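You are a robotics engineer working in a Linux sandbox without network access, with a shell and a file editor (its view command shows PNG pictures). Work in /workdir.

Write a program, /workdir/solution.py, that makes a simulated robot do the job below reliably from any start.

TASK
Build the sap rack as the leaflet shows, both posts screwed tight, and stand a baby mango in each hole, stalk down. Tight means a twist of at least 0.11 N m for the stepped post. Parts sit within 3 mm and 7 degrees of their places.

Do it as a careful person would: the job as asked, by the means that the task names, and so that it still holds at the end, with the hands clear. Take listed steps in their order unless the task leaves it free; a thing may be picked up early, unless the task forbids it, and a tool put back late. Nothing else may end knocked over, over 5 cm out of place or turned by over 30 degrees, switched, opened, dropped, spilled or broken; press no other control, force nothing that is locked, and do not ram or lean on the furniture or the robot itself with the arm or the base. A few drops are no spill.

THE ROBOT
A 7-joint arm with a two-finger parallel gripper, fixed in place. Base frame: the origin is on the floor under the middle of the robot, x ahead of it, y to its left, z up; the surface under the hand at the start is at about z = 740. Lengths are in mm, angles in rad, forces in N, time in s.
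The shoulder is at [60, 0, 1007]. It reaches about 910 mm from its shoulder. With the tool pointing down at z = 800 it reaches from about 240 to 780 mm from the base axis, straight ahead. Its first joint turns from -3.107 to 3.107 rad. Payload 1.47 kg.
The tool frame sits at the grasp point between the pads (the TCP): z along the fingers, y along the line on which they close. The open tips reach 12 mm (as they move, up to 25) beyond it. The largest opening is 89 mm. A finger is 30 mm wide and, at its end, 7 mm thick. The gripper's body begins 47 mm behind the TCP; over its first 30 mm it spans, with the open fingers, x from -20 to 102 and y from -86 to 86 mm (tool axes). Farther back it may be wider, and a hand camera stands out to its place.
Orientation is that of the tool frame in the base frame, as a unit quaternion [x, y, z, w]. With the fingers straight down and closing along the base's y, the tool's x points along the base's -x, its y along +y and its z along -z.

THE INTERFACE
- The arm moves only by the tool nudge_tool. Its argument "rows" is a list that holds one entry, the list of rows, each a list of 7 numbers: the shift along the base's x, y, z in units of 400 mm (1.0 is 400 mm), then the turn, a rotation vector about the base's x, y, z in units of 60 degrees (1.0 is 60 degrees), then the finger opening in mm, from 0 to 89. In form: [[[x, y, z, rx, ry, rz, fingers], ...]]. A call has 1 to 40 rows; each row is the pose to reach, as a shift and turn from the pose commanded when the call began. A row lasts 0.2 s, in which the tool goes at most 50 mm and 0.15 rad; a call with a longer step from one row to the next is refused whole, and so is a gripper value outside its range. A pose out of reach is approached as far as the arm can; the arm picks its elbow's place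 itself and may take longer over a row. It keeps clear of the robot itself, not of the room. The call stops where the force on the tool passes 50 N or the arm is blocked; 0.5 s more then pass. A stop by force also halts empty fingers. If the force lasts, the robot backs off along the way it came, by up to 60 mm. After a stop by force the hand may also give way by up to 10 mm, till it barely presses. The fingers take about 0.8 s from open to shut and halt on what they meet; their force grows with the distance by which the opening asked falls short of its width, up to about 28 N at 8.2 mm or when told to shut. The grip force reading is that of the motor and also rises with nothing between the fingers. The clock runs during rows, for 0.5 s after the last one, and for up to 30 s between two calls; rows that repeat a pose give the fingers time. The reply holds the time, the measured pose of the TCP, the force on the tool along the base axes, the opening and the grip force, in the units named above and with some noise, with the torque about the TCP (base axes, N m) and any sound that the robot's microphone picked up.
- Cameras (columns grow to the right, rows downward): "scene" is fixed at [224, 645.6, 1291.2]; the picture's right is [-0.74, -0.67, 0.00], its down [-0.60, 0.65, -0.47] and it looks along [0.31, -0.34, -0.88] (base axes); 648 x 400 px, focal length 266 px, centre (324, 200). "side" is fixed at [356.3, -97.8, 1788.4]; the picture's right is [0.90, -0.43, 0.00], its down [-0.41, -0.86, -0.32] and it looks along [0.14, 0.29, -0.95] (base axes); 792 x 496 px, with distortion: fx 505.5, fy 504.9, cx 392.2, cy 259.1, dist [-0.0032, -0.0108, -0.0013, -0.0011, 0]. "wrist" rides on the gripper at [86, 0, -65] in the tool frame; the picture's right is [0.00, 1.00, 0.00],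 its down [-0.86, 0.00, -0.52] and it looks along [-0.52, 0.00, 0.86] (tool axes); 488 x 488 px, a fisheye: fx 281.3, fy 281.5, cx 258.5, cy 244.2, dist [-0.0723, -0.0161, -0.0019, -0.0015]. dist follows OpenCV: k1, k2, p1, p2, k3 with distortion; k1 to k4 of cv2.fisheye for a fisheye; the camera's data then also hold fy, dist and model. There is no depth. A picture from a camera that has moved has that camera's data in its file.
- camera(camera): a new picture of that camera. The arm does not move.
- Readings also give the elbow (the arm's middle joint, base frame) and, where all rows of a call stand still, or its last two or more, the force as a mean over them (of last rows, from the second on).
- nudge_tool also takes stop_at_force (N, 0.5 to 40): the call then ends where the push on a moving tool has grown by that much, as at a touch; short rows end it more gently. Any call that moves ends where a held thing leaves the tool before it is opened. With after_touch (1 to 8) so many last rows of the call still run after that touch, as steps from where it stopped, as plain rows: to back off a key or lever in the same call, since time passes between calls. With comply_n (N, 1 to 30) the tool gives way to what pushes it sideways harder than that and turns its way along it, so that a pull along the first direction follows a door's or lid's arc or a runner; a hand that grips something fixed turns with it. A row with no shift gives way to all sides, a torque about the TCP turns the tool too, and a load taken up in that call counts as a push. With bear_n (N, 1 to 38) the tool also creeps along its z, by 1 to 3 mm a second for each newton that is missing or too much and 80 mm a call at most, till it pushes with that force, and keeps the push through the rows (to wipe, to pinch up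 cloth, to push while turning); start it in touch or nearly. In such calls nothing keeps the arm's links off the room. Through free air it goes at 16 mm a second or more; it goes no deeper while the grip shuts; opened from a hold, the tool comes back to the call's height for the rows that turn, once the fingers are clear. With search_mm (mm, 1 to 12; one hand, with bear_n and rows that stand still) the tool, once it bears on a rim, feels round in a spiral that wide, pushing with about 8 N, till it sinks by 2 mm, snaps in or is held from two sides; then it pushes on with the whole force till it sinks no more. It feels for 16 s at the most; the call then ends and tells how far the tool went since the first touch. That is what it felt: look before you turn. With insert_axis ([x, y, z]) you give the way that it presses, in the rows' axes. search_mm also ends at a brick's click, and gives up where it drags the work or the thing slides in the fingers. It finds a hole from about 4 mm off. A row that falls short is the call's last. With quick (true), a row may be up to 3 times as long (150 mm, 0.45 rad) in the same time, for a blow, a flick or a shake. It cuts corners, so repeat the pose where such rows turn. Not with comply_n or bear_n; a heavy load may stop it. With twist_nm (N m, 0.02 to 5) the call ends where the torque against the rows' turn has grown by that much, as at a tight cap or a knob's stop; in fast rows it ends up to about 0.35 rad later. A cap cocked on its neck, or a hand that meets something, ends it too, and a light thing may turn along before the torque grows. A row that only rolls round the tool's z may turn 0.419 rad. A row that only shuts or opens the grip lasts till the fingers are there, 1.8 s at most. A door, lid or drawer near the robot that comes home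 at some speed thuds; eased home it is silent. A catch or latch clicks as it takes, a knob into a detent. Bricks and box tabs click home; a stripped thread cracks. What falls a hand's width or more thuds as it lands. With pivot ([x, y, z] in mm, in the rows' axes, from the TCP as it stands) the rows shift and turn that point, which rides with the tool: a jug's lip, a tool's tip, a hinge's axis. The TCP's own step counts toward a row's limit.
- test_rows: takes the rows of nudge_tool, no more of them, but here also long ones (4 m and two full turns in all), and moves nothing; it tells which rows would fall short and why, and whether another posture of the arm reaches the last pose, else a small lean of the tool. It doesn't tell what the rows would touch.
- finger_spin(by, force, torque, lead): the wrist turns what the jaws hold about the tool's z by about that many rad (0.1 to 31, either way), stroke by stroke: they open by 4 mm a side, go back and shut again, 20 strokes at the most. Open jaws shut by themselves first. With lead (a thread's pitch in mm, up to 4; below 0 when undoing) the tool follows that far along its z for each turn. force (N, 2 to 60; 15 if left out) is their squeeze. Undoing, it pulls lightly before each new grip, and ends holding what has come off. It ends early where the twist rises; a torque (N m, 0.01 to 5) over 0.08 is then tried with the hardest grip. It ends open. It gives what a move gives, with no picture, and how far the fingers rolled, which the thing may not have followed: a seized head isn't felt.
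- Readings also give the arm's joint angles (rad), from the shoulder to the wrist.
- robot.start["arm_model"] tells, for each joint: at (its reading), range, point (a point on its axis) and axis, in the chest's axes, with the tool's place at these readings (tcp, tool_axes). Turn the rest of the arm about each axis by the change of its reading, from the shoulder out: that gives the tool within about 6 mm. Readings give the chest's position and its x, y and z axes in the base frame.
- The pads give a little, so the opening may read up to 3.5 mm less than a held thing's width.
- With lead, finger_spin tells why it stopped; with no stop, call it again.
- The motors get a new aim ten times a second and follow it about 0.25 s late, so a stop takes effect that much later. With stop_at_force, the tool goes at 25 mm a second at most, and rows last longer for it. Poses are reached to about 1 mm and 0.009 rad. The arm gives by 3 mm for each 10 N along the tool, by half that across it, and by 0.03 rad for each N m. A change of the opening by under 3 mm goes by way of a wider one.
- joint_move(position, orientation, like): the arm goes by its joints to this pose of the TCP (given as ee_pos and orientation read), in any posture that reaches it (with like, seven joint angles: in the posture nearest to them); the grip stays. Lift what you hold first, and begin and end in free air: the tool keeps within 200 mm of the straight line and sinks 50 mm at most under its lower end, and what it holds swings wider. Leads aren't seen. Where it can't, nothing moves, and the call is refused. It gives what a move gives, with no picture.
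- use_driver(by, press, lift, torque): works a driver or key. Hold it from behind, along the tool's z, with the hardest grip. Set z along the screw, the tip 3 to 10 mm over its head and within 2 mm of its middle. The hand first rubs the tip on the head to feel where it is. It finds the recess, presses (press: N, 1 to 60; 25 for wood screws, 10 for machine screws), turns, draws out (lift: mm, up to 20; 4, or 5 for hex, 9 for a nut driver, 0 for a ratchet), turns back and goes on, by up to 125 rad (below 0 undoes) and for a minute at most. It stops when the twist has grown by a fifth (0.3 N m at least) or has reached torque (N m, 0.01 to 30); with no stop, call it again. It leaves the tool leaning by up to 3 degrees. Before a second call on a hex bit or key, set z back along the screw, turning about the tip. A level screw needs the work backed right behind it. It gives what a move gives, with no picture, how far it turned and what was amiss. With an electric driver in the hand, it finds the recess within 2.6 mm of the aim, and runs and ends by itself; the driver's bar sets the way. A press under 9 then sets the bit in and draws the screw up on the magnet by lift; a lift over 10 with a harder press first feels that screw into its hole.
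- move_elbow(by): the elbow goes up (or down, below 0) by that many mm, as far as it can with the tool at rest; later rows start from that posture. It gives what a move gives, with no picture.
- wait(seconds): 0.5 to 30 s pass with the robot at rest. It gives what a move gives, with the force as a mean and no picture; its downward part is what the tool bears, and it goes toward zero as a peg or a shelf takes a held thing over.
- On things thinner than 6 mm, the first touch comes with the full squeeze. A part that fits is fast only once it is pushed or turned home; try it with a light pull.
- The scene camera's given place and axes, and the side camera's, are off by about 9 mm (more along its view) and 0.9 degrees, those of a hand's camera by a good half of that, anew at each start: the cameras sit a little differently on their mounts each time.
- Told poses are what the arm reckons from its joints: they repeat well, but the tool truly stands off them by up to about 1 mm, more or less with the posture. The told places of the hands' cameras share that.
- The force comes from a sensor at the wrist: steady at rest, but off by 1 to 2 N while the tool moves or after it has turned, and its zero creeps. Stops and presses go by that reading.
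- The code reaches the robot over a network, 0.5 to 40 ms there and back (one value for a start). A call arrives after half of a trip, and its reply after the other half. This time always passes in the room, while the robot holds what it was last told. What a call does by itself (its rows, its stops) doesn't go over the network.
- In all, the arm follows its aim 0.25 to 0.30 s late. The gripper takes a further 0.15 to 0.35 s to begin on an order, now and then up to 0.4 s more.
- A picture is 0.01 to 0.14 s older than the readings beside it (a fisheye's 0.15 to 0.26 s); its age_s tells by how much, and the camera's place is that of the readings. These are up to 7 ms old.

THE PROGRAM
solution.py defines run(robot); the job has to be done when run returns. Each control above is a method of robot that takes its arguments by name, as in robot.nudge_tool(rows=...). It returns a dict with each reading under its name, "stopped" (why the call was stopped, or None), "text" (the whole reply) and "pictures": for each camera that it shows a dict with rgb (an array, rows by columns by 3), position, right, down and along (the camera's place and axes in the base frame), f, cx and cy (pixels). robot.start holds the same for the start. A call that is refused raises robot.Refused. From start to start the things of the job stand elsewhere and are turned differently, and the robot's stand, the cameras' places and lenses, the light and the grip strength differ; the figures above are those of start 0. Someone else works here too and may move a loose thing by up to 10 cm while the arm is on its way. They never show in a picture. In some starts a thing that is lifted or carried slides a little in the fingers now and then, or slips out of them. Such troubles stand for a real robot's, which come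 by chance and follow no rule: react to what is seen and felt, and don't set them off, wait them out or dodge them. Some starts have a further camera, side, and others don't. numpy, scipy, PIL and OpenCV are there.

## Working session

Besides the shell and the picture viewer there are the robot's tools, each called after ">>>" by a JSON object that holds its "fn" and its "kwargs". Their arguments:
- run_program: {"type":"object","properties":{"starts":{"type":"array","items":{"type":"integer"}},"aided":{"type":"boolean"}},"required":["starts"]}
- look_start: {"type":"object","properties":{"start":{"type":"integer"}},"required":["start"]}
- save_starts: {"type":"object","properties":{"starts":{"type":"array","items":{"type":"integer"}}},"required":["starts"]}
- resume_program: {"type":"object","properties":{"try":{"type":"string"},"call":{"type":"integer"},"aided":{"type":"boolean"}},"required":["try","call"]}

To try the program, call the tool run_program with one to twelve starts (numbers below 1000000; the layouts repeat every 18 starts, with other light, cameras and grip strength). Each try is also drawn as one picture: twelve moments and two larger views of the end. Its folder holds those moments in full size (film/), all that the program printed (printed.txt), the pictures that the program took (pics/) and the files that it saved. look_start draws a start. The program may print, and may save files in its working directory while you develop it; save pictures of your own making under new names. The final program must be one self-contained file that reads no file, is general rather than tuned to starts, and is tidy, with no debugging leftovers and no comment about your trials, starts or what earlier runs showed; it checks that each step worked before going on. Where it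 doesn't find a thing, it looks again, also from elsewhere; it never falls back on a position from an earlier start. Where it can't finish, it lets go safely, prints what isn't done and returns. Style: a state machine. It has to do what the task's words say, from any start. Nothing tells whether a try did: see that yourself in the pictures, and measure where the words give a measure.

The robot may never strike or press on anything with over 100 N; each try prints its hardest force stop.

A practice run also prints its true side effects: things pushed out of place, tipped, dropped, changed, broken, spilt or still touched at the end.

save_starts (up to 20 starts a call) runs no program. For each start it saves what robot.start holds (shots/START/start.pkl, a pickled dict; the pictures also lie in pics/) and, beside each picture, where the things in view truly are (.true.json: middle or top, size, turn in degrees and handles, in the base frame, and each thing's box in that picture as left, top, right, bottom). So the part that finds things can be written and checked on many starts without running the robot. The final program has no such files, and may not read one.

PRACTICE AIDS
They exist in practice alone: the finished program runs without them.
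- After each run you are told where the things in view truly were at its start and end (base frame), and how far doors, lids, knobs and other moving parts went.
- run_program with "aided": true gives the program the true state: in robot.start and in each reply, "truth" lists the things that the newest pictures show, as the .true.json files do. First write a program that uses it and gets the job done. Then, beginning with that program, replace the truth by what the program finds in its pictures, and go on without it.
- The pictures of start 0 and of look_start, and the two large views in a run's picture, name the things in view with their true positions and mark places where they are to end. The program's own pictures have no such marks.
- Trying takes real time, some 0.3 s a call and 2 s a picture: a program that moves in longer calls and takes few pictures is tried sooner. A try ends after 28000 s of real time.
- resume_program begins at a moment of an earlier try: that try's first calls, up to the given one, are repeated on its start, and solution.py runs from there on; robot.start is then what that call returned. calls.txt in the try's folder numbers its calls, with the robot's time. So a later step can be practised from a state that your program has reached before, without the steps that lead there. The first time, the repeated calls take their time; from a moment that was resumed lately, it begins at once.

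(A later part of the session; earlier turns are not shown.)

```bash
cd /workdir && wc -l src/* && cat src/a_head.py src/b_shapes.py
```

```text
  102 src/a_head.py
  275 src/b_shapes.py
  200 src/c_vision.py
  229 src/d_find.py
  132 src/e_arm.py
  153 src/f_plan.py
  237 src/g_parts.py
  519 src/h_job.py
 1847 total
"""Builds the sap rack and stands a baby mango, stalk down, in each of its holes.

Lengths are in mm, angles in rad, forces in N. Poses are 4 x 4 matrices in the base frame.
"""
import itertools
from dataclasses import dataclass, field
from functools import cached_property, lru_cache

import cv2
import numpy as np
from scipy.spatial.transform import Rotation

UP = np.array([0.0, 0.0, 1.0])
TABLE = 740.0


# ---------------------------------------------------------------- geometry

def pose(rotation=np.eye(3), position=(0, 0, 0)):
    T = np.eye(4)
    T[:3, :3], T[:3, 3] = rotation, position
    return T


def turn(vector):
    return Rotation.from_rotvec(vector).as_matrix()


HALF_TURN = pose(turn(np.pi * UP))


def turn_between(A, B):
    """The rotation vector that takes the orientation of pose A to that of pose B."""
    return Rotation.from_matrix(B[..., :3, :3] @ np.swapaxes(A[..., :3, :3], -1, -2)).as_rotvec()


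def flat_pose(position, yaw):
    return pose(turn(yaw * UP), position)


def axes_pose(x, z, position):
    """The pose with this z axis and with its x axis as near to x as can be."""
    z = unit(z)
    y = unit(np.cross(z, x))
    return pose(np.column_stack([np.cross(y, z), y, z]), position)


def hand_down(position, yaw, pitch=0.0):
    """A tool pose with the fingers down, and leaning by pitch toward yaw, where its camera looks."""
    return pose(turn(yaw * UP) @ turn([0, -pitch, 0]) @ np.diag([-1.0, 1, -1]), position)


def shifted(T, shift):
    T = np.array(T)
    T[..., :3, 3] += shift
    return T


def stepped(T, step):
    """T after a shift and a turn about its own origin, both along the base axes."""
    return pose(turn(step[3:]) @ T[:3, :3], T[:3, 3] + step[:3])


def inverse(T):
    return pose(T[:3, :3].T, -T[:3, :3].T @ T[:3, 3])


def place(T, points):
    return np.asarray(points) @ T[:3, :3].T + T[:3, 3]


def place_each(poses, points):
    return points @ poses[:, :3, :3].transpose(0, 2, 1) + poses[:, None, :3, 3]


def local(T, points):
    return (np.asarray(points) - T[:3, 3]) @ T[:3, :3]


def length(v):
    return np.sqrt(np.sum(np.square(v), axis=-1))


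def unit(v):
    v = np.asarray(v, float)
    return v / (length(v)[..., None] + 1e-12)


def degrees(*values):
    return np.radians(values)


def full_turn(step, upto=360):
    return np.radians(np.arange(0, upto, step))


def heading(v):
    return np.arctan2(v[1], v[0])


def angle_between(a, b):
    return np.arccos(np.clip(unit(a) @ unit(b), -1, 1))


# ---------------------------------------------------------------- shapes of the things

def block(*excess):
    """Signed distance to a solid, from how far a point lies beyond each of its bounds."""
    excess = np.broadcast_arrays(*excess)
    outside = np.sqrt(sum(np.maximum(e, 0) ** 2 for e in excess))
    return outside + np.minimum(np.maximum.reduce(excess), 0)


def span(value, low, high):
    return np.maximum(low - value, value - high)


def segment(start, end, spacing):
    start, end = np.array(start, float), np.array(end, float)
    count = max(1, int(length(end - start) / spacing))
    points = start + np.outer((np.arange(count) + 0.5) / count, end - start)
    return np.hstack([points, np.tile(unit(end - start), (count, 1))])


def circle(x, z, radius, count):
    a = (np.arange(count) + 0.5) * 2 * np.pi / count
    c, s = np.cos(a), np.sin(a)
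    return np.column_stack([x + radius * c, radius * s, z + 0 * a, -s, c, 0 * a])


class Shape:
    """A rigid body: a signed distance, and edges (point, tangent) that may form its outline."""
    cue = 'light'
    berth = 0.0
    middle = np.zeros(3)
    edges = np.zeros((0, 6))

    def distance(self, p):
        raise NotImplementedError

    @cached_property
    def skin(self):
        """Points all over the surface."""
        return np.vstack([self.outline(eye)[0][::3] for eye in 1000 * np.eye(3) + 1])

    @cached_property
    def size(self):
        return length(self.skin - self.middle).max()

    def gripped(self, across, gap):
        """The shape as it is between pads that close along `across`."""
        return self

    def edges_from(self, eye):
        return self.edges

    def outline(self, eye):
        """Points of the outline as seen from eye, with their outward normals."""
        edges = self.edges_from(eye)
        points, ray = edges[:, :3], unit(edges[:, :3] - eye)
        normal = np.cross(edges[:, 3:], ray)
        clear = length(normal) > 0.25
        points, ray, normal = points[clear], ray[clear], unit(normal[clear])
        along = (ray[:, None] * np.arange(-28, 28.1, 0.8)[:, None]).astype(np.float32)

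        def meets(start, rows):
            return self.distance(start[rows, None].astype(np.float32) + along[rows]).min(1) < 0

        every = np.ones(len(points), bool)
        ahead, behind = meets(points + 0.7 * normal, every), meets(points - 0.7 * normal, every)
        normal[ahead] *= -1
        rim = ahead != behind
        rim[rim] = ~meets(points + 2.5 * normal, rim)
        return points[rim], normal[rim]


class Rail(Shape):
    """A channel with five holes and an eye at each end. Origin: the middle of its underside."""
    HALF, HEIGHT, PLATE, WALL, WALL_HALF, PITCH, EYE_AT = 224.0, 18.0, 4.0, 3.6, 184.0, 76.0, 208.0

    def __init__(self, name, cue, width, hole, eye, collar, seat):
        self.name, self.cue, self.width, self.seat = name, cue, width, seat
        self.hole, self.eye, self.collar = hole / 2, eye / 2, collar / 2
        x, y, w, edges = self.HALF, width / 2, self.WALL_HALF, []
        lower = [0] if cue == 'blue' else []        # a white rail's shaded sides show no clear lower edge
        for z in lower + [self.PLATE]:
            edges += [circle(k * self.PITCH, z, self.hole, 20) for k in range(-2, 3)]
            for s in (-1, 1):
                edges.append(segment((s * x, -y, z), (s * x, y, z), 7))
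                edges += [segment((s * w, t * y, z), (s * x, t * y, z), 10) for t in (-1, 1)]
                if not collar:
                    edges.append(circle(s * self.EYE_AT, z, self.eye, 12))
        for s in (-1, 1):
            for at, z in [(y, z) for z in lower + [self.HEIGHT]] + [(y - self.WALL, self.HEIGHT)]:
                edges.append(segment((-w, s * at, z), (w, s * at, z), 12))
        self.edges = np.vstack(edges)

    def distance(self, p):
        x, y, z = np.abs(p[..., 0]), np.abs(p[..., 1]), p[..., 2]
        to_hole = np.hypot(x - self.PITCH * np.minimum(np.round(x / self.PITCH), 2), y)
        to_eye = np.hypot(x - self.EYE_AT, y)
        half = self.width / 2
        bounds = np.maximum.reduce([x - self.HALF, y - half, self.hole - to_hole, self.eye - to_eye])
        d = np.minimum(block(bounds, span(z, 0, self.PLATE)),
                       block(x - self.WALL_HALF, span(y, half - self.WALL, half), span(z, 0, self.HEIGHT)))
        if self.collar:
            d = np.minimum(d, block(span(to_eye, self.eye, self.collar), span(z, 0, 17)))
        return d


class Tray(Shape):
    """The drip tray. Origin: the middle of its underside."""
    name = 'drip tray'
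    HALF, HALF_WIDTH, HEIGHT, FLOOR, STUD_TOP = 235.0, 55.0, 16.0, 4.0, 15.0

    def __init__(self):
        x, y, z = self.HALF, self.HALF_WIDTH, self.HEIGHT - 1
        self.edges = np.vstack([part for s in (-1, 1) for part in (
            segment((15 - x, s * y, z), (x - 15, s * y, z), 10), segment((s * x, 15 - y, z), (s * x, y - 15, z), 4))])

    def distance(self, p):
        rim = np.maximum(np.abs(p[..., 0]) - self.HALF, np.abs(p[..., 1]) - self.HALF_WIDTH)
        return np.minimum(block(rim, span(p[..., 2], 0, self.FLOOR)),
                          block(span(rim, -7, 0), span(p[..., 2], 0, self.HEIGHT)))

    def outline(self, eye):
        points, tangent = self.edges[:, :3], self.edges[:, 3:]
        normal = unit(np.cross(tangent, points - eye))
        outward = np.cross(tangent, UP)
        outward *= np.sign(np.sum(outward * points, 1))[:, None]
        return points, normal * np.sign(np.sum(normal * outward, 1))[:, None]


class Post(Shape):
    """The stepped post. Origin: the middle of its foot's underside, z toward the pin."""
    name = 'stepped post'
    cue = 'dark'
    STEPS = ((16.0, 0.0, 22.0), (10.0, 22.0, 80.0), (5.0, 80.0, 97.0), (3.0, 97.0, 102.0))
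    HEIGHT, SHAFT = 102.0, 20.0
    middle = np.array([0, 0, 40.0])

    def distance(self, p):
        r = np.hypot(p[..., 0], p[..., 1])
        return np.minimum.reduce([block(r - radius, span(p[..., 2], low, high)) for radius, low, high in self.STEPS])

    def edges_from(self, eye):
        edges = [circle(0, z, 15.6, 18) for z in (0.4, 21.6)] + [circle(0, 79.2, 9.4, 12), circle(0, 101.7, 2.2, 6)]
        for radius, low, high in self.STEPS[:3]:
            spread = np.arccos(min(1, radius / (np.hypot(*eye[:2]) + 1e-9)))
            for a in heading(eye) + np.array([-spread, spread]):
                x, y = radius * np.cos(a), radius * np.sin(a)
                edges.append(segment((x, y, low + 1), (x, y, high - 1), 3))
        return np.vstack(edges)


class Mango(Shape):
    """A baby mango. Origin: its middle, z from the stalk to the tip, x to where both ends bend."""
    name = 'baby mango'
    cue = 'green'
    HALF, FLATNESS = 54.6, 0.9
    SEAT_POINT = np.array([3.0, 0, -43.0])      # the middle of the girth on which it sits in a hole
    WIDE = (-2.0, -2.1, 5.8, -4.35, 26.6)
    BEND = (2.2, 2.75, 5.5, -0.35, -0.45)

    def __init__(self):
        t, a = np.meshgrid(np.sin(np.linspace(-1.54, 1.54, 51)), np.arange(60) * np.pi / 30, indexing='ij')
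        self.grid = self.surface(t, a)
        self.normals = unit(np.cross(self.surface(t, a + 1e-4) - self.grid, self.surface(t + 1e-6, a) - self.grid))

    def surface(self, t, a):
        radius = np.polyval(self.WIDE, t) * np.sqrt(1 - t * t)
        return np.stack([np.polyval(self.BEND, t) + radius * np.cos(a), self.FLATNESS * radius * np.sin(a), self.HALF * t], -1)

    def distance(self, p):
        t = p[..., 2] / self.HALF
        wide = np.polyval(self.WIDE, np.clip(t, -1, 1))
        x, y = (p[..., 0] - np.polyval(self.BEND, np.clip(t, -1, 1))) / wide, p[..., 1] / (self.FLATNESS * wide)
        k = np.sqrt(x * x + y * y + t * t) + 1e-6
        return k * (k - 1) / (np.sqrt((x / wide) ** 2 + (y / (self.FLATNESS * wide)) ** 2 + (t / self.HALF) ** 2) + 1e-9)

    def gripped(self, across, gap):
        squeezed, depth = Mango(), self.grid @ across
        squeezed.grid = self.grid - max(1 - (gap + 0.6) / np.ptp(depth), 0) * (depth - (depth.max() + depth.min()) / 2)[..., None] * across
        return squeezed

    def outline(self, eye):
        points, normals = self.grid.reshape(-1, 3), self.normals.reshape(-1, 3)
        seen = local(axes_pose([0.6, 0.7, 0.4], -eye, eye), points)
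        hull = cv2.convexHull((1000 * seen[:, :2] / seen[:, 2:]).astype(np.float32), returnPoints=False)[:, 0]
        return points[hull], normals[hull]


class Leaflet(Shape):
    """A stiff sheet that leans on a strut. Origin: the middle of its lower edge, y to its back."""
    name = 'leaflet'
    cue = 'colour'
    berth = 15.0
    HALF, BACK, HEIGHT, DEPTH = 210.0, 134.0, 265.0, 193.0

    def __init__(self):
        x, y, z = self.HALF, self.BACK, self.HEIGHT
        corners = [(-x, 0, 0), (x, 0, 0), (x, y, z), (-x, y, z)]
        self.edges = np.vstack([segment(corners[k - 1], corners[k], 10) for k in range(4)])

    def distance(self, p):
        front = (p[..., 2] * self.BACK - p[..., 1] * self.HEIGHT) / np.hypot(self.BACK, self.HEIGHT)
        return block(np.abs(p[..., 0]) - self.HALF, np.maximum(front, p[..., 2] - self.HEIGHT), p[..., 1] - self.DEPTH)

    def outline(self, eye):
        points = self.edges[:, :3]
        normal = unit(np.cross(self.edges[:, 3:], points - eye))
        return points, normal * np.sign(np.sum(normal * (points - points.mean(0)), 1))[:, None]


class Slab(Shape):
    """A box. Origin: the middle of its underside."""
    name = 'slab'
    cue = 'colour'

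    def __init__(self, half_x, half_y, height, berth=0.0):
        self.half, self.height, self.berth = np.array([half_x, half_y]), height, berth
        corners = [(-half_x, -half_y, height), (half_x, -half_y, height), (half_x, half_y, height), (-half_x, half_y, height)]
        self.edges = np.vstack([segment(corners[k - 1], corners[k], 15) for k in range(4)])

    def distance(self, p):
        return block(np.abs(p[..., 0]) - self.half[0], np.abs(p[..., 1]) - self.half[1], span(p[..., 2], 0, self.height))

    outline = Leaflet.outline


REST = Rail('rest rail', 'blue', width=56.0, hole=39.5, eye=22.0, collar=0.0, seat=22.0)
GUIDE = Rail('guide rail', 'light', width=78.0, hole=62.0, eye=12.0, collar=18.0, seat=80.0)
TRAY, POST, MANGO, LEAFLET, BOARD = Tray(), Post(), Mango(), Leaflet(), Slab(450.0, 180.0, 8.0)
SHIRTS = Slab(143.0, 186.0, 40.0, berth=6.0)


@dataclass(eq=False)
class Thing:
    """A shape at a pose. Its riders are the parts fitted to it, which move with it."""
    shape: Shape
    pose: np.ndarray
    riders: list = field(default_factory=list)
    likeness: float = 0.0
    setbacks: int = 0
    straightenings: int = 0
    inspected: bool = False
    came_from: np.ndarray = 0.0
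    doubted_at: np.ndarray = 0.0

    def move_to(self, new_pose):
        for rider in self.riders:
            rider.pose = new_pose @ inverse(self.pose) @ rider.pose
        self.pose = new_pose

    @property
    def pieces(self):
        """The thing and those of its riders that are firmly part of it."""
        return [self] + [rider for rider in self.riders if rider.shape is not MANGO]

    @property
    def at(self):
        return self.pose[:3, 3]

    @property
    def middle(self):
        return place(self.pose, self.shape.middle)

    @property
    def axis(self):
        return self.pose[:3, 2]

    @property
    def stands(self):
        return self.axis[2] > 0.8

    def distance(self, points):
        return self.shape.distance(local(self.pose, points))
```

```bash
cd /workdir && cat src/c_vision.py
```

```text
# ---------------------------------------------------------------- pictures

CUES = {'light': (0.33, 0.33, 0.33), 'dark': (-0.1, -0.9, 0.1), 'blue': (-1, 0, 1), 'green': (-1.7, 2.4, -0.7),
        'not blue': (-0.5, 2, -1.5), 'paper': (2, -1.3, 0), 'orange': (1, -0.5, -0.5),
        'colour': ((0.27, 0.27, 0.27), (-1.6, 1.6, 0), (0, 1, -1))}


def finger_reach(gap):
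    """How far the fingertips stand beyond the TCP at this opening."""
    return 25 - 13 * (max(gap - 5, 0) / 84) ** 2.2


def hand_boxes(gap):
    """The fingers, their links and the palm as (low corner, high corner) in the tool frame."""
    y, tip = gap / 2, finger_reach(gap)
    side = [((-15, y, tip - 12), (15, y + 7, tip)), ((-15, y, tip - 38), (15, y + 12, tip - 12)),
            ((-15, y - 3, tip - 52), (15, y + 21, tip - 36)), ((-9, y, tip - 90), (9, y + 43, tip - 48))]
    mirrored = [((a[0], -b[1], a[2]), (b[0], -a[1], b[2])) for a, b in side]
    return side + mirrored + [((-24, y, -100), (24, y + 26, -47)) for y in (-52, -26, 0, 26)]


def sample(image, uv):
    uv = np.asarray(uv, np.float32)
    grid = uv.reshape(-1, uv.shape[-2], 2) if uv.ndim > 2 else uv[:, None]
    values = cv2.remap(image, grid, None, cv2.INTER_LINEAR, borderMode=cv2.BORDER_CONSTANT)
    return values.reshape(uv.shape[:-1] + image.shape[2:])


def camera_pose(picture):
    return axes_pose(picture['right'], picture['along'], picture['position'])


class View:
    """A picture by the hand's fisheye. `mount` corrects its told pose, alike for all pictures."""

    def __init__(self, picture, mount, tool, gap):
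        self.told = camera_pose(picture)
        self.mount, self.tool = mount, tool
        self.focal = np.array([picture['f'], picture.get('fy', picture['f'])])
        self.centre = np.array([picture['cx'], picture['cy']])
        self.bend = picture['dist'][:4]
        self.rgb = cv2.GaussianBlur(picture['rgb'].astype(np.float32) / 255, (0, 0), 0.6)
        self.cues = {}
        self.open = np.zeros(self.rgb.shape[:2], np.float32)
        self.open[4:-4, 4:-4] = 1
        self.mask_hand(gap)

    @property
    def pose(self):
        return self.told @ self.mount.correction

    def project(self, points):
        p = local(self.pose, points)
        radius = length(p[..., :2]) + 1e-9
        angle = np.arctan2(radius, p[..., 2])
        bent = np.where(angle < 1.3, angle * np.polyval([*self.bend[::-1], 1], angle ** 2), 3 * angle)
        return self.centre + self.focal * p[..., :2] * (bent / radius)[..., None]

    def mask_hand(self, gap):
        rows, columns = np.indices(self.open.shape)
        self.open[np.hypot(columns - self.centre[0], rows - self.centre[1]) > 0.92 * self.focal[0]] = 0
        slack = 1.5 if self.mount.known else 6.0
        for low, high in hand_boxes(gap):
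            ticks = [np.linspace(a - slack, b + slack, 4) for a, b in zip(low, high)]
            uv = self.project(place(self.tool, np.array(list(itertools.product(*ticks)))))
            cv2.fillConvexPoly(self.open, cv2.convexHull(np.round(uv).astype(np.int32)), 0)

    def cue(self, name):
        """A picture in which the named quality of a thing is high."""
        if name not in self.cues:
            self.cues[name] = np.log(self.rgb + 0.035) @ np.array(CUES[name], np.float32).T
            if name == 'green':
                self.cues[name] = np.minimum(self.cues[name], self.cue('not blue') + 0.45)
        return self.cues[name]

    def plan(self, image, points):
        """The image at these points in space, and whether each of them is in sight."""
        uv = self.project(points)
        return sample(image, uv), sample(self.open, uv) > 0.99


@dataclass
class Mount:
    correction: np.ndarray
    known: bool = False


# ---------------------------------------------------------------- fitting shapes to pictures

@dataclass
class Match:
    """Outline points, the pixels that each moves per mm, and how far off its edge was found."""
    points: np.ndarray
    slope: np.ndarray
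    offset: np.ndarray
    strength: np.ndarray


def visible_outline(thing, view, others):
    eye = view.pose[:3, 3]
    points, normals = thing.shape.outline(local(thing.pose, eye))
    world = place(thing.pose, points)
    keep = sample(view.open, view.project(world)) > 0.99 if len(world) else np.zeros(0, bool)
    for other in others:
        sight = thing.middle - eye
        nearest = eye + sight * np.clip((other.middle - eye) @ sight / (sight @ sight), 0, 1)
        if other is not thing and keep.any() and length(other.middle - nearest) < other.shape.size + thing.shape.size:
            rays = world[keep, None] + unit(eye - world[keep])[:, None] * np.arange(3, 140, 3.0)[:, None]
            keep[keep] = other.distance(rays).min(1) > 1.0
    return points[keep], normals[keep]


def match_edges(thing, view, outline, reach):
    """Looks across the outline, `reach` pixels to each side, for the picture's edges."""
    points, normals = place(thing.pose, outline[0]), outline[1] @ thing.pose[:3, :3].T
    uv = view.project(points)
    jacobian = np.stack([view.project(points + step) - uv for step in 0.1 * np.eye(3)], -1) * 10
    tangent = np.einsum('nij,nj->ni', jacobian, unit(np.cross(normals, points - view.pose[:3, 3])))
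    across = unit(np.column_stack([tangent[:, 1], -tangent[:, 0]]))
    across *= np.sign(np.einsum('ni,nij,nj->n', across, jacobian, normals))[:, None]
    ticks = np.arange(-reach - 2.5, reach + 2.6, 0.5)
    lines = uv[:, None] + ticks[:, None] * across[:, None]

    def profile(image):
        return sum(sample(image, lines + k * unit(tangent)[:, None]) for k in (-1, 0, 1)) / 3

    cue = profile(view.cue(thing.shape.cue))
    rise = cue[:, :-4] - cue[:, 4:]
    rise = length(rise) if rise.ndim == 3 else rise
    rise = (rise * (sample(view.open, lines)[:, 2:-2] > 0.99))[:, 3:-3]
    middle = ticks[5:-5]
    appeal = np.sqrt(np.maximum(rise, 0)) * np.exp(-0.5 * (middle / (reach + 1)) ** 2)
    if thing.shape is TRAY:                     # the outermost of the rim's several edges
        appeal = (rise > 0.1) * (rise >= cv2.dilate(rise, np.ones((1, 3)))) * (middle + reach + 1)
    best = np.argmax(appeal, 1)
    rows = np.arange(len(points))[:, None]
    strength = rise[rows[:, 0], best] * (best > 0) * (best < len(middle) - 1)
    colours = profile(view.rgb)[rows, best[:, None] + np.arange(1, 10)]
    steps = np.maximum(np.einsum('nkc,nc->nk', np.diff(colours, axis=1), colours[:, -1] - colours[:, 0]), 0) ** 2
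    offset = middle[best] + steps @ np.arange(-1.75, 2, 0.5) / (steps.sum(1) + 1e-12)
    return Match(points, np.einsum('ni,nij->nj', across, jacobian), offset, strength)


def held_near(start, shift, tilt, spin=None, height=None, pivot=(0, 0, 0)):
    """A prior that keeps a thing near a pose: its point `pivot` in place, and its tilt and spin about its own z axis."""
    weights = np.zeros((6, 6))
    weights[:3] = np.hstack([np.eye(3), np.cross(np.eye(3), start[:3, :3] @ pivot).T]) / np.array([[shift], [shift], [height or shift]])
    weights[3:, 3:] = np.diag(1 / np.array([tilt, tilt, spin or tilt])) @ start[:3, :3].T
    return start, weights


def fit(things, views, priors, reaches=(8, 4, 2), others=(), mount=None):
    """Moves the things (and the camera's mount, if given) till their outlines meet the pictures' edges."""
    size = 6 * len(things) + 6
    for reach in reaches:
        pairs = [(k, piece, view, visible_outline(piece, view, others))
                 for k, thing in enumerate(things) for piece in thing.pieces for view in views]
        for _ in range(3):
            rows, offsets, weights = [np.zeros((0, size))], [[]], [[]]
            for k, piece, view, outline in pairs:
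                if len(outline[0]) < 4:
                    continue
                m = match_edges(piece, view, outline, reach)
                row = np.zeros((len(m.points), size))
                row[:, 6 * k:6 * k + 6] = np.hstack([m.slope, np.cross(m.points - things[k].at, m.slope)])
                if view.mount is mount:
                    R, eye = view.pose[:3, :3], view.pose[:3, 3]
                    row[:, -6:] = -np.hstack([m.slope @ R, np.cross(m.points - eye, m.slope) @ R])
                rows.append(row)
                offsets.append(m.offset)
                weights.append(np.clip(m.strength / 0.25, 0, 1))
            A, b, w = np.vstack(rows), np.concatenate(offsets), np.concatenate(weights)
            pulls = [(k, weight, np.r_[start[:3, 3] - things[k].at, turn_between(things[k].pose, start)])
                     for k, (start, weight) in enumerate(priors)]
            drift = np.zeros(6) if mount is None else -np.r_[mount.correction[:3, 3], turn_between(pose(), mount.correction)]
            pulls.append((len(things), np.diag([1 / 6] * 3 + [1 / 0.015] * 3), drift))
            H, g = np.zeros((size, size)), np.zeros(size)
            for k, weight, error in pulls:
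                H[6 * k:6 * k + 6, 6 * k:6 * k + 6] = weight.T @ weight
                g[6 * k:6 * k + 6] = weight.T @ weight @ error
            step = np.zeros(size)
            for scale in (0.6, 0.3, 0.2, 0.2):
                robust = w / (1 + ((b - A @ step) / (0.2 + scale * reach)) ** 2) ** 2
                step = np.linalg.solve(H + A.T @ (A * robust[:, None]), g + A.T @ (robust * b))
            for k, thing in enumerate(things):
                thing.move_to(stepped(thing.pose, step[6 * k:6 * k + 6]))
            if mount is not None:
                mount.correction = mount.correction @ stepped(pose(), step[-6:])


def edge_support(thing, view, others=()):
    """The share of the outline in sight that lies on an edge, and how many points are in sight."""
    outline = visible_outline(thing, view, others)
    if len(outline[0]) < 4:
        return 0.0, 0
    m = match_edges(thing, view, outline, 4)
    near = np.abs(m.offset) < np.maximum(1.2, 0.9 * length(m.slope))
    return float(np.mean(np.clip(m.strength / 0.2, 0, 1) * near)), len(m.offset)
```

```bash
cd /workdir && cat src/d_find.py src/e_arm.py
```

```text
# ---------------------------------------------------------------- finding things

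class Chart:
    """A square patch seen from above at any height, merged from several pictures."""

    def __init__(self, views, centre, half, step):
        ticks = np.arange(-half, half + 1, step)
        self.views, self.step, self.levels = views, step, {}
        self.xy = np.stack(np.meshgrid(ticks + centre[0], ticks + centre[1]), -1)

    def blur(self, image, mm):
        return cv2.GaussianBlur(image, (0, 0), mm / self.step)

    def under(self, things):
        """The part of the chart that these things cover."""
        covered = np.zeros(self.xy.shape[:2], np.uint8)
        for thing in things:
            cells = (place(thing.pose, thing.shape.skin)[:, :2] - self.xy[0, 0]) / self.step
            cv2.fillConvexPoly(covered, cv2.convexHull(cells.astype(np.int32)), 1)
        return covered > 0

    def on(self, thing):
        """The chart's x and y in a thing's frame."""
        return np.moveaxis((self.xy - thing.at[:2]) @ thing.pose[:2, :2], -1, 0)

    def level(self, z, cue):
        """Three layers: the edges' doubled direction (two of them), and where the cue stands out."""
        if (z, cue) not in self.levels:
            points = np.dstack([self.xy, np.full(self.xy.shape[:2], z)])
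            total, weights = 0, 1e-3
            for view in self.views:
                uv = view.project(points)
                seen = cv2.erode((sample(view.open, uv) > 0.99).astype(np.float32), np.ones((5, 5)))
                colours = self.blur(sample(view.cue('colour'), uv), 2)
                dx, dy = (cv2.Sobel(colours, -1, *d) / (8 * self.step) for d in ((1, 0), (0, 1)))
                xx, yy, xy = ((a * b).sum(-1) for a, b in ((dx, dx), (dy, dy), (dx, dy)))
                edges = np.dstack([xx - yy, 2 * xy]) / (xx + yy + 0.012 ** 2)[..., None]
                value = sample(view.cue(cue), uv)
                sight = view.pose[:3, 3] - points
                weight = seen * np.maximum(sight[..., 2], 0) ** 2 * 300 ** 2 / length(sight) ** 4
                usual = np.median(value[weight >= 0.1 * weight.max()])
                contrast = np.tanh((value - np.maximum(self.blur(value * seen, 35) / (self.blur(seen, 35) + 1e-6), usual)) / 0.4)
                total, weights = total + np.dstack([edges, contrast]) * weight[..., None], weights + weight
            self.levels[z, cue] = (total / weights[..., None]).astype(np.float32)
        return self.levels[z, cue]


@dataclass
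class Stance:
    """A way in which a shape rests on a level surface, and how to spot it there."""
    shape: Shape
    rest: np.ndarray
    levels: tuple
    turns: np.ndarray
    size: float
    cue: str
    cue_share: float

    def templates(self, step):
        """For each level, a picture of the shape's edge directions and of its inside less its surround."""
        count = int((self.size + 25) / step)
        ticks = np.arange(-count, count + 1) * step
        xy = np.stack(np.meshgrid(ticks, ticks), -1)
        points, normals = self.shape.outline(local(self.rest, [1, 1, 1500]))
        points, normals = place(self.rest, points), unit((normals @ self.rest[:3, :3].T)[:, :2])
        for z in self.levels:
            near = np.abs(points[:, 2] - z) < 16
            edges = np.zeros(xy.shape, np.float32)
            for p, n in zip(np.round(points[near, :2] / step).astype(int) + count, normals[near]):
                edges[p[1], p[0]] += np.array([n[0] ** 2 - n[1] ** 2, 2 * n[0] * n[1]]) / near.sum()
            depth = self.shape.distance(local(self.rest, np.dstack([xy, np.full(xy.shape[:2], z)])))
            inside, around = depth < 0, (depth > 3) & (depth < 18)
            region = inside / max(inside.sum(), 1) - around / max(around.sum(), 1)
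            yield z, np.dstack([cv2.GaussianBlur(edges, (0, 0), 0.8) * (1 - self.cue_share), region * self.cue_share]).astype(np.float32)

    def candidates(self, chart, floor, allowed, count):
        """The poses on the chart that suit this stance best."""
        best, best_yaw = np.full(chart.xy.shape[:2], -9.0), np.zeros(chart.xy.shape[:2])
        layers = [(cv2.split(chart.level(floor + z, self.cue)), template) for z, template in self.templates(chart.step)]
        for yaw in self.turns:
            score = 0
            for maps, template in layers:
                middle = (len(template) - 1) / 2
                a, b, region = cv2.split(cv2.warpAffine(template, cv2.getRotationMatrix2D((middle, middle), -np.degrees(yaw), 1), template.shape[:2]))
                c, s = np.cos(2 * yaw), np.sin(2 * yaw)
                for image, kernel in zip(maps, (c * a - s * b, s * a + c * b, region)):
                    score = score + cv2.filter2D(image, -1, kernel, borderType=cv2.BORDER_CONSTANT) / len(layers)
            best_yaw[score > best] = yaw
            best = np.maximum(best, score)
        best[~allowed] = -9
        found = []
        while len(found) < count and best.max() > 0.08:
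            peak = np.unravel_index(np.argmax(best), best.shape)
            found.append((best[peak], Thing(self.shape, flat_pose([*chart.xy[peak], floor], best_yaw[peak]) @ self.rest)))
            best[length(chart.xy - chart.xy[peak]) < 35] = -9
        return found


def lying(slope, height):
    """The pose of a long thing on its side, z along x and sloping down by `slope`, y up."""
    return axes_pose([0, 1, 0], [np.cos(slope), 0, -np.sin(slope)], (0, 0, height))


STANCES = {
    REST: [Stance(REST, pose(position=(0, 0, 6)), (8,), full_turn(2, 180), 228, 'blue', 0.7)],
    GUIDE: [Stance(GUIDE, pose(position=(0, 0, 6)), (8,), full_turn(2, 180), 228, 'light', 0.6)],
    TRAY: [Stance(TRAY, pose(), (3,), full_turn(2, 180), 242, 'light', 0.4)],
    LEAFLET: [Stance(LEAFLET, pose(), (2,), full_turn(3), 285, 'paper', 0.6)],
    SHIRTS: [Stance(SHIRTS, pose(), (38,), full_turn(3, 180), 236, 'orange', 0.7)],
    MANGO: [Stance(MANGO, lying(0.105, 23.5), (24,), full_turn(12), 56, 'green', 0.5)],
    POST: [Stance(POST, pose(), (12, 45, 70), full_turn(1, 1), 16, 'dark', 1.0),
           Stance(POST, lying(0.103, 14.1) @ pose(position=(0, 0, -40)), (13,), full_turn(12), 64, 'dark', 0.7)],
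}


def likeness(thing, views, others, enough=25):
    """How well the pictures bear out a thing at its pose, from 0 to 1. Less than `enough` outline counts against it."""
    supports = [edge_support(piece, view, others) for piece in thing.pieces for view in views]
    return sum(share * count for share, count in supports) / max(sum(count for _, count in supports), enough)


def is_green(thing, view):
    colours, seen = view.plan(view.rgb, place(thing.pose, 0.6 * thing.shape.skin))
    red, green, blue = np.log(np.median(colours[seen], 0) + 0.035) if seen.any() else np.zeros(3)
    return green > red + 0.08 and green > blue - 0.15


def best_views(thing, views, others, count):
    """The pictures that show most of a thing, largest."""
    def worth(view):
        points = place(thing.pose, visible_outline(thing, view, others)[0])
        return np.sum(1 / length(points - view.pose[:3, 3]))
    ranked = sorted(((worth(view), k) for k, view in enumerate(views)), reverse=True)
    return [views[k] for value, k in ranked[:count] if value > 0.2 * ranked[0][0]]


def resting_prior(thing):
    """Leaves a thing free to slide and turn on its surface, and a little to rock."""
    if thing.shape is MANGO and thing.stands:
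        return held_near(thing.pose, 1.5, 0.15, 0.4, 2, Mango.SEAT_POINT)
    if thing.shape is POST and thing.stands:
        return held_near(thing.pose, 25, 0.01, 0.001, 2)
    rock = {MANGO: 0.15, POST: 0.02, REST: 0.15, GUIDE: 0.05}.get(thing.shape, 0.002)
    return thing.pose, np.diag(1 / np.array([25, 25, 1 if thing.shape is TRAY else 5, rock, rock, 0.4]))


def misfit(thing, views, others):
    """The outline's mean distance from the pictures' edges in mm, with missing edges counted as far."""
    outlines = [(view, visible_outline(thing, view, others)) for view in views]
    matches = [match_edges(thing, view, outline, 4) for view, outline in outlines if len(outline[0]) > 3]
    errors = [np.where(m.strength > 0.06, np.minimum(np.abs(m.offset) / length(m.slope), 2), 2) for m in matches]
    return np.concatenate(errors).mean() if errors else 2.0


def settle(thing, views, others, reaches=(10, 5, 3, 2)):
    """Fits a resting thing, trying the ways round that look alike from afar. Gives its likeness."""
    views = best_views(thing, views, others, 3)
    ways = [thing.pose]
    if thing.shape is MANGO:
        ways += [thing.pose @ HALF_TURN]
    if thing.shape in (MANGO, POST) and abs(thing.axis[2]) < 0.5:
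        across = turn(np.pi * unit(UP - thing.axis * thing.axis[2]))
        ways += [pose(across @ T[:3, :3], thing.middle - across @ T[:3, :3] @ thing.shape.middle) for T in ways]
    fitted = []
    for way in ways:
        thing.pose = way
        fit([thing], views, [resting_prior(thing)], reaches, others)
        fitted.append((misfit(thing, views, others) if len(ways) > 1 else 0, thing.pose))
    thing.pose = min(fitted, key=lambda pair: pair[0])[1]
    resting = -7 < place(thing.pose, thing.shape.skin)[:, 2].min() - TABLE < 125
    coloured = thing.shape is not MANGO or bool(views) and is_green(thing, views[0])
    thing.likeness = likeness(thing, views, others) * resting * coloured
    return thing.likeness


def seated_mango(seat, spin, lean=(0, 0, 0)):
    """The pose of a mango in a seat, turned by `spin` and leaning by a rotation vector."""
    return seat @ pose(turn(lean) @ turn(spin * UP) @ turn([0, 0.04, 0]), Mango.SEAT_POINT[2] * UP) @ pose(position=-Mango.SEAT_POINT)


def spin_in(seat, thing):
    return heading(thing.pose[:3, 0] @ seat[:3, :3])


def settle_in_seat(mango, seat, views, others):
    """Fits a mango that stands in a hole, trying the ways it may lean. Gives its likeness."""
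    spin, fitted = spin_in(seat, mango), []
    leans = [(0, 0, 0), (0.16, 0, 0), (-0.16, 0, 0), (0, 0.16, 0), (0, -0.16, 0)]
    for turned, lean in itertools.product((0, np.pi / 2, -np.pi / 2, np.pi), leans):
        mango.pose = seated_mango(seat, spin + turned, lean)
        fit([mango], views, [resting_prior(mango)], (8, 4, 2), others)
        fitted.append((misfit(mango, views, others), mango.pose))
        if lean == leans[-1] and min(error for error, _ in fitted) < 0.6:
            break
    mango.pose = min(fitted, key=lambda pair: pair[0])[1]
    mango.likeness = likeness(mango, views, others)
    return mango.likeness


def fit_in_hand(shape, hold, view, gap, others):
    """The part between the pads as the picture shows it. It may have slid, or swung about their axis."""
    shape, fitted = shape.gripped(hold[:3, 1], gap), []
    weights = np.diag(1 / np.array([1.5, 1, 1.5, 0.02, 0.04, 0.02])) @ np.kron(np.eye(2), view.tool[:3, :3].T)
    for slide, swing in [(0, 0), (0, 0.25), (0, -0.25), (12, 0), (0, 0.55), (0, -0.55)]:
        thing = Thing(shape, shifted(view.tool @ pose(turn([0, swing, 0])) @ inverse(hold), -slide * UP))
        for reaches in ((14, 7), (4, 3)):
            fit([thing], [view], [(thing.pose, weights)], reaches, others)
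        thing.likeness = likeness(thing, [view], others, enough=10)
        fitted.append(thing)
        if thing.likeness > 0.75:
            break
    return max(fitted, key=lambda thing: thing.likeness)


def discover(shape, chart, allowed, others, count, least):
    """Up to `count` new things of a shape on the chart's allowed part, the likeliest first."""
    suspects = []
    for stance in STANCES[shape]:
        for score, thing in stance.candidates(chart, TABLE + (0 if shape in (LEAFLET, SHIRTS) else 6), allowed, count + 5):
            if settle(thing, chart.views, others) > least:
                suspects.append((thing.likeness + 0.5 * score, thing))
    found = []
    for _, thing in sorted(suspects, key=lambda pair: -pair[0]):
        core = place(thing.pose, (thing.shape.skin + thing.shape.middle) / 2)
        if not any(np.mean(other.distance(core) < 0) > 0.15 for other in found + [o for o in others if o.shape is not BOARD]):
            found.append(thing)
    return found[:count]


# ---------------------------------------------------------------- the arm

class Setback(Exception):
    """A step did not work out."""


def tool_pose(reading):
    return pose(Rotation.from_quat(reading['orientation']).as_matrix(), reading['ee_pos'])


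class Kinematics:
    """The chain of joints, from the model that the robot tells. Works on many postures at once."""
    STRAIGHT_ELBOW, EASY_MARGIN = 0.4, 0.65
    WRISTS = [(0, 1.1, -2), (0, 1.1, 0), (0, 1.1, 2), (1.5, 0.9, -1.5), (-1.5, 0.9, 1.5), (1.2, 0.6, 1.8), (-1.2, 0.6, -1.8)]

    def __init__(self, start):
        model = start['arm_model']
        chest = pose(np.transpose(start['chest axes']), start['chest position'])
        self.at = np.array(model['at'])
        self.low, self.high = np.array(model['range']).T
        self.low[3] = self.STRAIGHT_ELBOW
        self.points, self.axes = place(chest, model['point']), unit(model['axis']) @ chest[:3, :3].T
        self.tool = chest @ pose(np.transpose(model['tool_axes']), model['tcp'])
        self.shoulder = self.points[1]
        self.twists = np.zeros((7, 4, 4))
        self.twists[:, :3, :3] = np.cross(np.eye(3), self.axes[:, None])
        self.twists[:, :3, 3] = np.cross(self.points, self.axes)

    def forward(self, joints):
        """The tool's poses, and for each joint a point on its axis and that axis."""
        T, points, axes = np.tile(np.eye(4), (len(joints), 1, 1)), [], []
        for j, twist in enumerate(self.twists):
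            points.append(T[:, :3, :3] @ self.points[j] + T[:, :3, 3])
            axes.append(T[:, :3, :3] @ self.axes[j])
            angle = (joints[:, j] - self.at[j])[:, None, None]
            T = T @ (np.eye(4) + np.sin(angle) * twist + (1 - np.cos(angle)) * (twist @ twist))
        return T @ self.tool, np.stack(points, 1), np.stack(axes, 1)

    def within_reach(self, tools):
        """Whether the outstretched arm could bring its wrist to where each of these poses needs it."""
        wrist = local(self.tool, self.points[5])
        shoulder = np.einsum('ni,nij->nj', self.shoulder - tools[:, :3, 3], tools[:, :3, :3])
        stretch = length(self.points[3] - self.shoulder) + length(self.points[5] - self.points[3])
        return np.hypot(length(shoulder[:, :2]) - length(wrist[:2]), shoulder[:, 2] - wrist[2]) < stretch - 2

    def unease(self, joints):
        """For each joint, how far it is pressed toward a limit, or the elbow swung aside."""
        beyond = joints - np.clip(joints, self.low + self.EASY_MARGIN, self.high - self.EASY_MARGIN)
        beyond[:, 2] += 0.15 * joints[:, 2]
        return beyond

    def solve(self, tools, joints, rounds=40, turned=1.0):
        """Postures for these poses, starting from the given ones, and their strain (inf if there is none).

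        With `turned` at 0 only the positions count.
        """
        for k in range(rounds + 1):
            reached, points, axes = self.forward(joints)
            error = np.hstack([(tools - reached)[:, :3, 3] / 300, turned * turn_between(reached, tools)])[..., None]
            J = np.concatenate([np.cross(axes, reached[:, None, :3, 3] - points) / 300, turned * axes], 2)
            early = k < rounds - 6
            ease = -0.7 * early * turned * self.unease(joints)[..., None]
            Jt = J.transpose(0, 2, 1)
            step = (J @ np.linalg.solve(Jt @ J + (2e-3 if early else 1e-5) * np.eye(6), error - Jt @ ease) + ease)[..., 0]
            step *= 0.4 / np.maximum(np.abs(step).max(1, keepdims=True), 0.4)
            joints = np.clip(joints + step, self.low + 0.12, self.high - 0.12)
        return joints, np.where(length(error[..., 0]) < 2e-3, np.sum((self.unease(joints) / 0.3) ** 2, 1), np.inf)

    def postures(self, tools, near):
        """The easiest posture for each pose, with a liking for those near a given one."""
        wrists = place_each(tools, np.array([[0, 0, -120.0]]))[:, 0] - self.shoulder
        seeds = np.array([[[heading(at), 0.2, 0, 1.9, *wrist] for wrist in self.WRISTS] for at in wrists]).reshape(-1, 7)
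        joints, strain = self.solve(np.repeat(tools, len(self.WRISTS), 0), seeds)
        costs = (strain + 0.3 * length(joints - near)).reshape(len(tools), -1)
        best = np.arange(len(tools)) * len(self.WRISTS) + costs.argmin(1)
        return joints[best], costs.min(1)


class Arm:
    """The robot's controls in terms of tool poses. Moves give why they stopped early, or None."""

    def __init__(self, robot):
        self.robot = robot
        self.mount = Mount(pose())
        self.opening = 89.0
        self.take(robot.start)
        self.camera = inverse(self.pose) @ camera_pose(robot.start['pictures']['wrist'])

    def take(self, reading):
        self.reading, self.pose, self.joints = reading, tool_pose(reading), np.array(reading['joint angles'])
        self.gap, self.squeeze = reading['finger_gap'], reading['gripper_force']
        return reading['stopped']

    def call(self, control, **arguments):
        try:
            return self.take(getattr(self.robot, control)(**arguments))
        except self.robot.Refused as refusal:
            raise Setback(f'the robot refused a move ({refusal})') from None

    def follow(self, poses, **options):
        rows = [[*(T[:3, 3] - self.pose[:3, 3]) / 400, *turn_between(self.pose, T) / (np.pi / 3), self.opening] for T in poses]
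        return self.call('nudge_tool', rows=[np.array(rows).tolist()], **options)

    def move(self, goal, step=20.0, **options):
        """Goes in a straight line, by `step` mm a row."""
        change = np.r_[goal[:3, 3] - self.pose[:3, 3], turn_between(self.pose, goal)]
        count = int(np.clip(max(length(change[:3]) / step, length(change[3:]) / 0.08) + 1, 1, 39))
        return self.follow([stepped(self.pose, change * (k + 1) / count) for k in range(count)] + [goal], **options)

    def shift(self, shift, step=20.0, **options):
        return self.move(shifted(self.pose, shift), step, **options)

    def swing(self, tool, joints):
        quaternion = Rotation.from_matrix(tool[:3, :3]).as_quat()
        return self.call('joint_move', position=tool[:3, 3].tolist(), orientation=quaternion.tolist(), like=joints.tolist())

    def fingers(self, opening, rows=3):
        self.opening = float(np.clip(opening, 0, 89))
        return self.follow([self.pose] * rows)

    def pinch(self, width, force):
        """Shuts by small steps till the pads touch, then by as much as gives that force."""
        self.fingers(width + 3)
        while self.squeeze < 1.5 and self.opening > width - 16:
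            self.fingers(self.opening - 3.05)
        self.fingers(self.opening - max(force - self.squeeze, 0) / 1.9)

    def look(self):
        self.call('wait', seconds=0.5)
        return View(self.robot.camera(camera='wrist')['pictures']['wrist'], self.mount, self.pose, self.gap)
```

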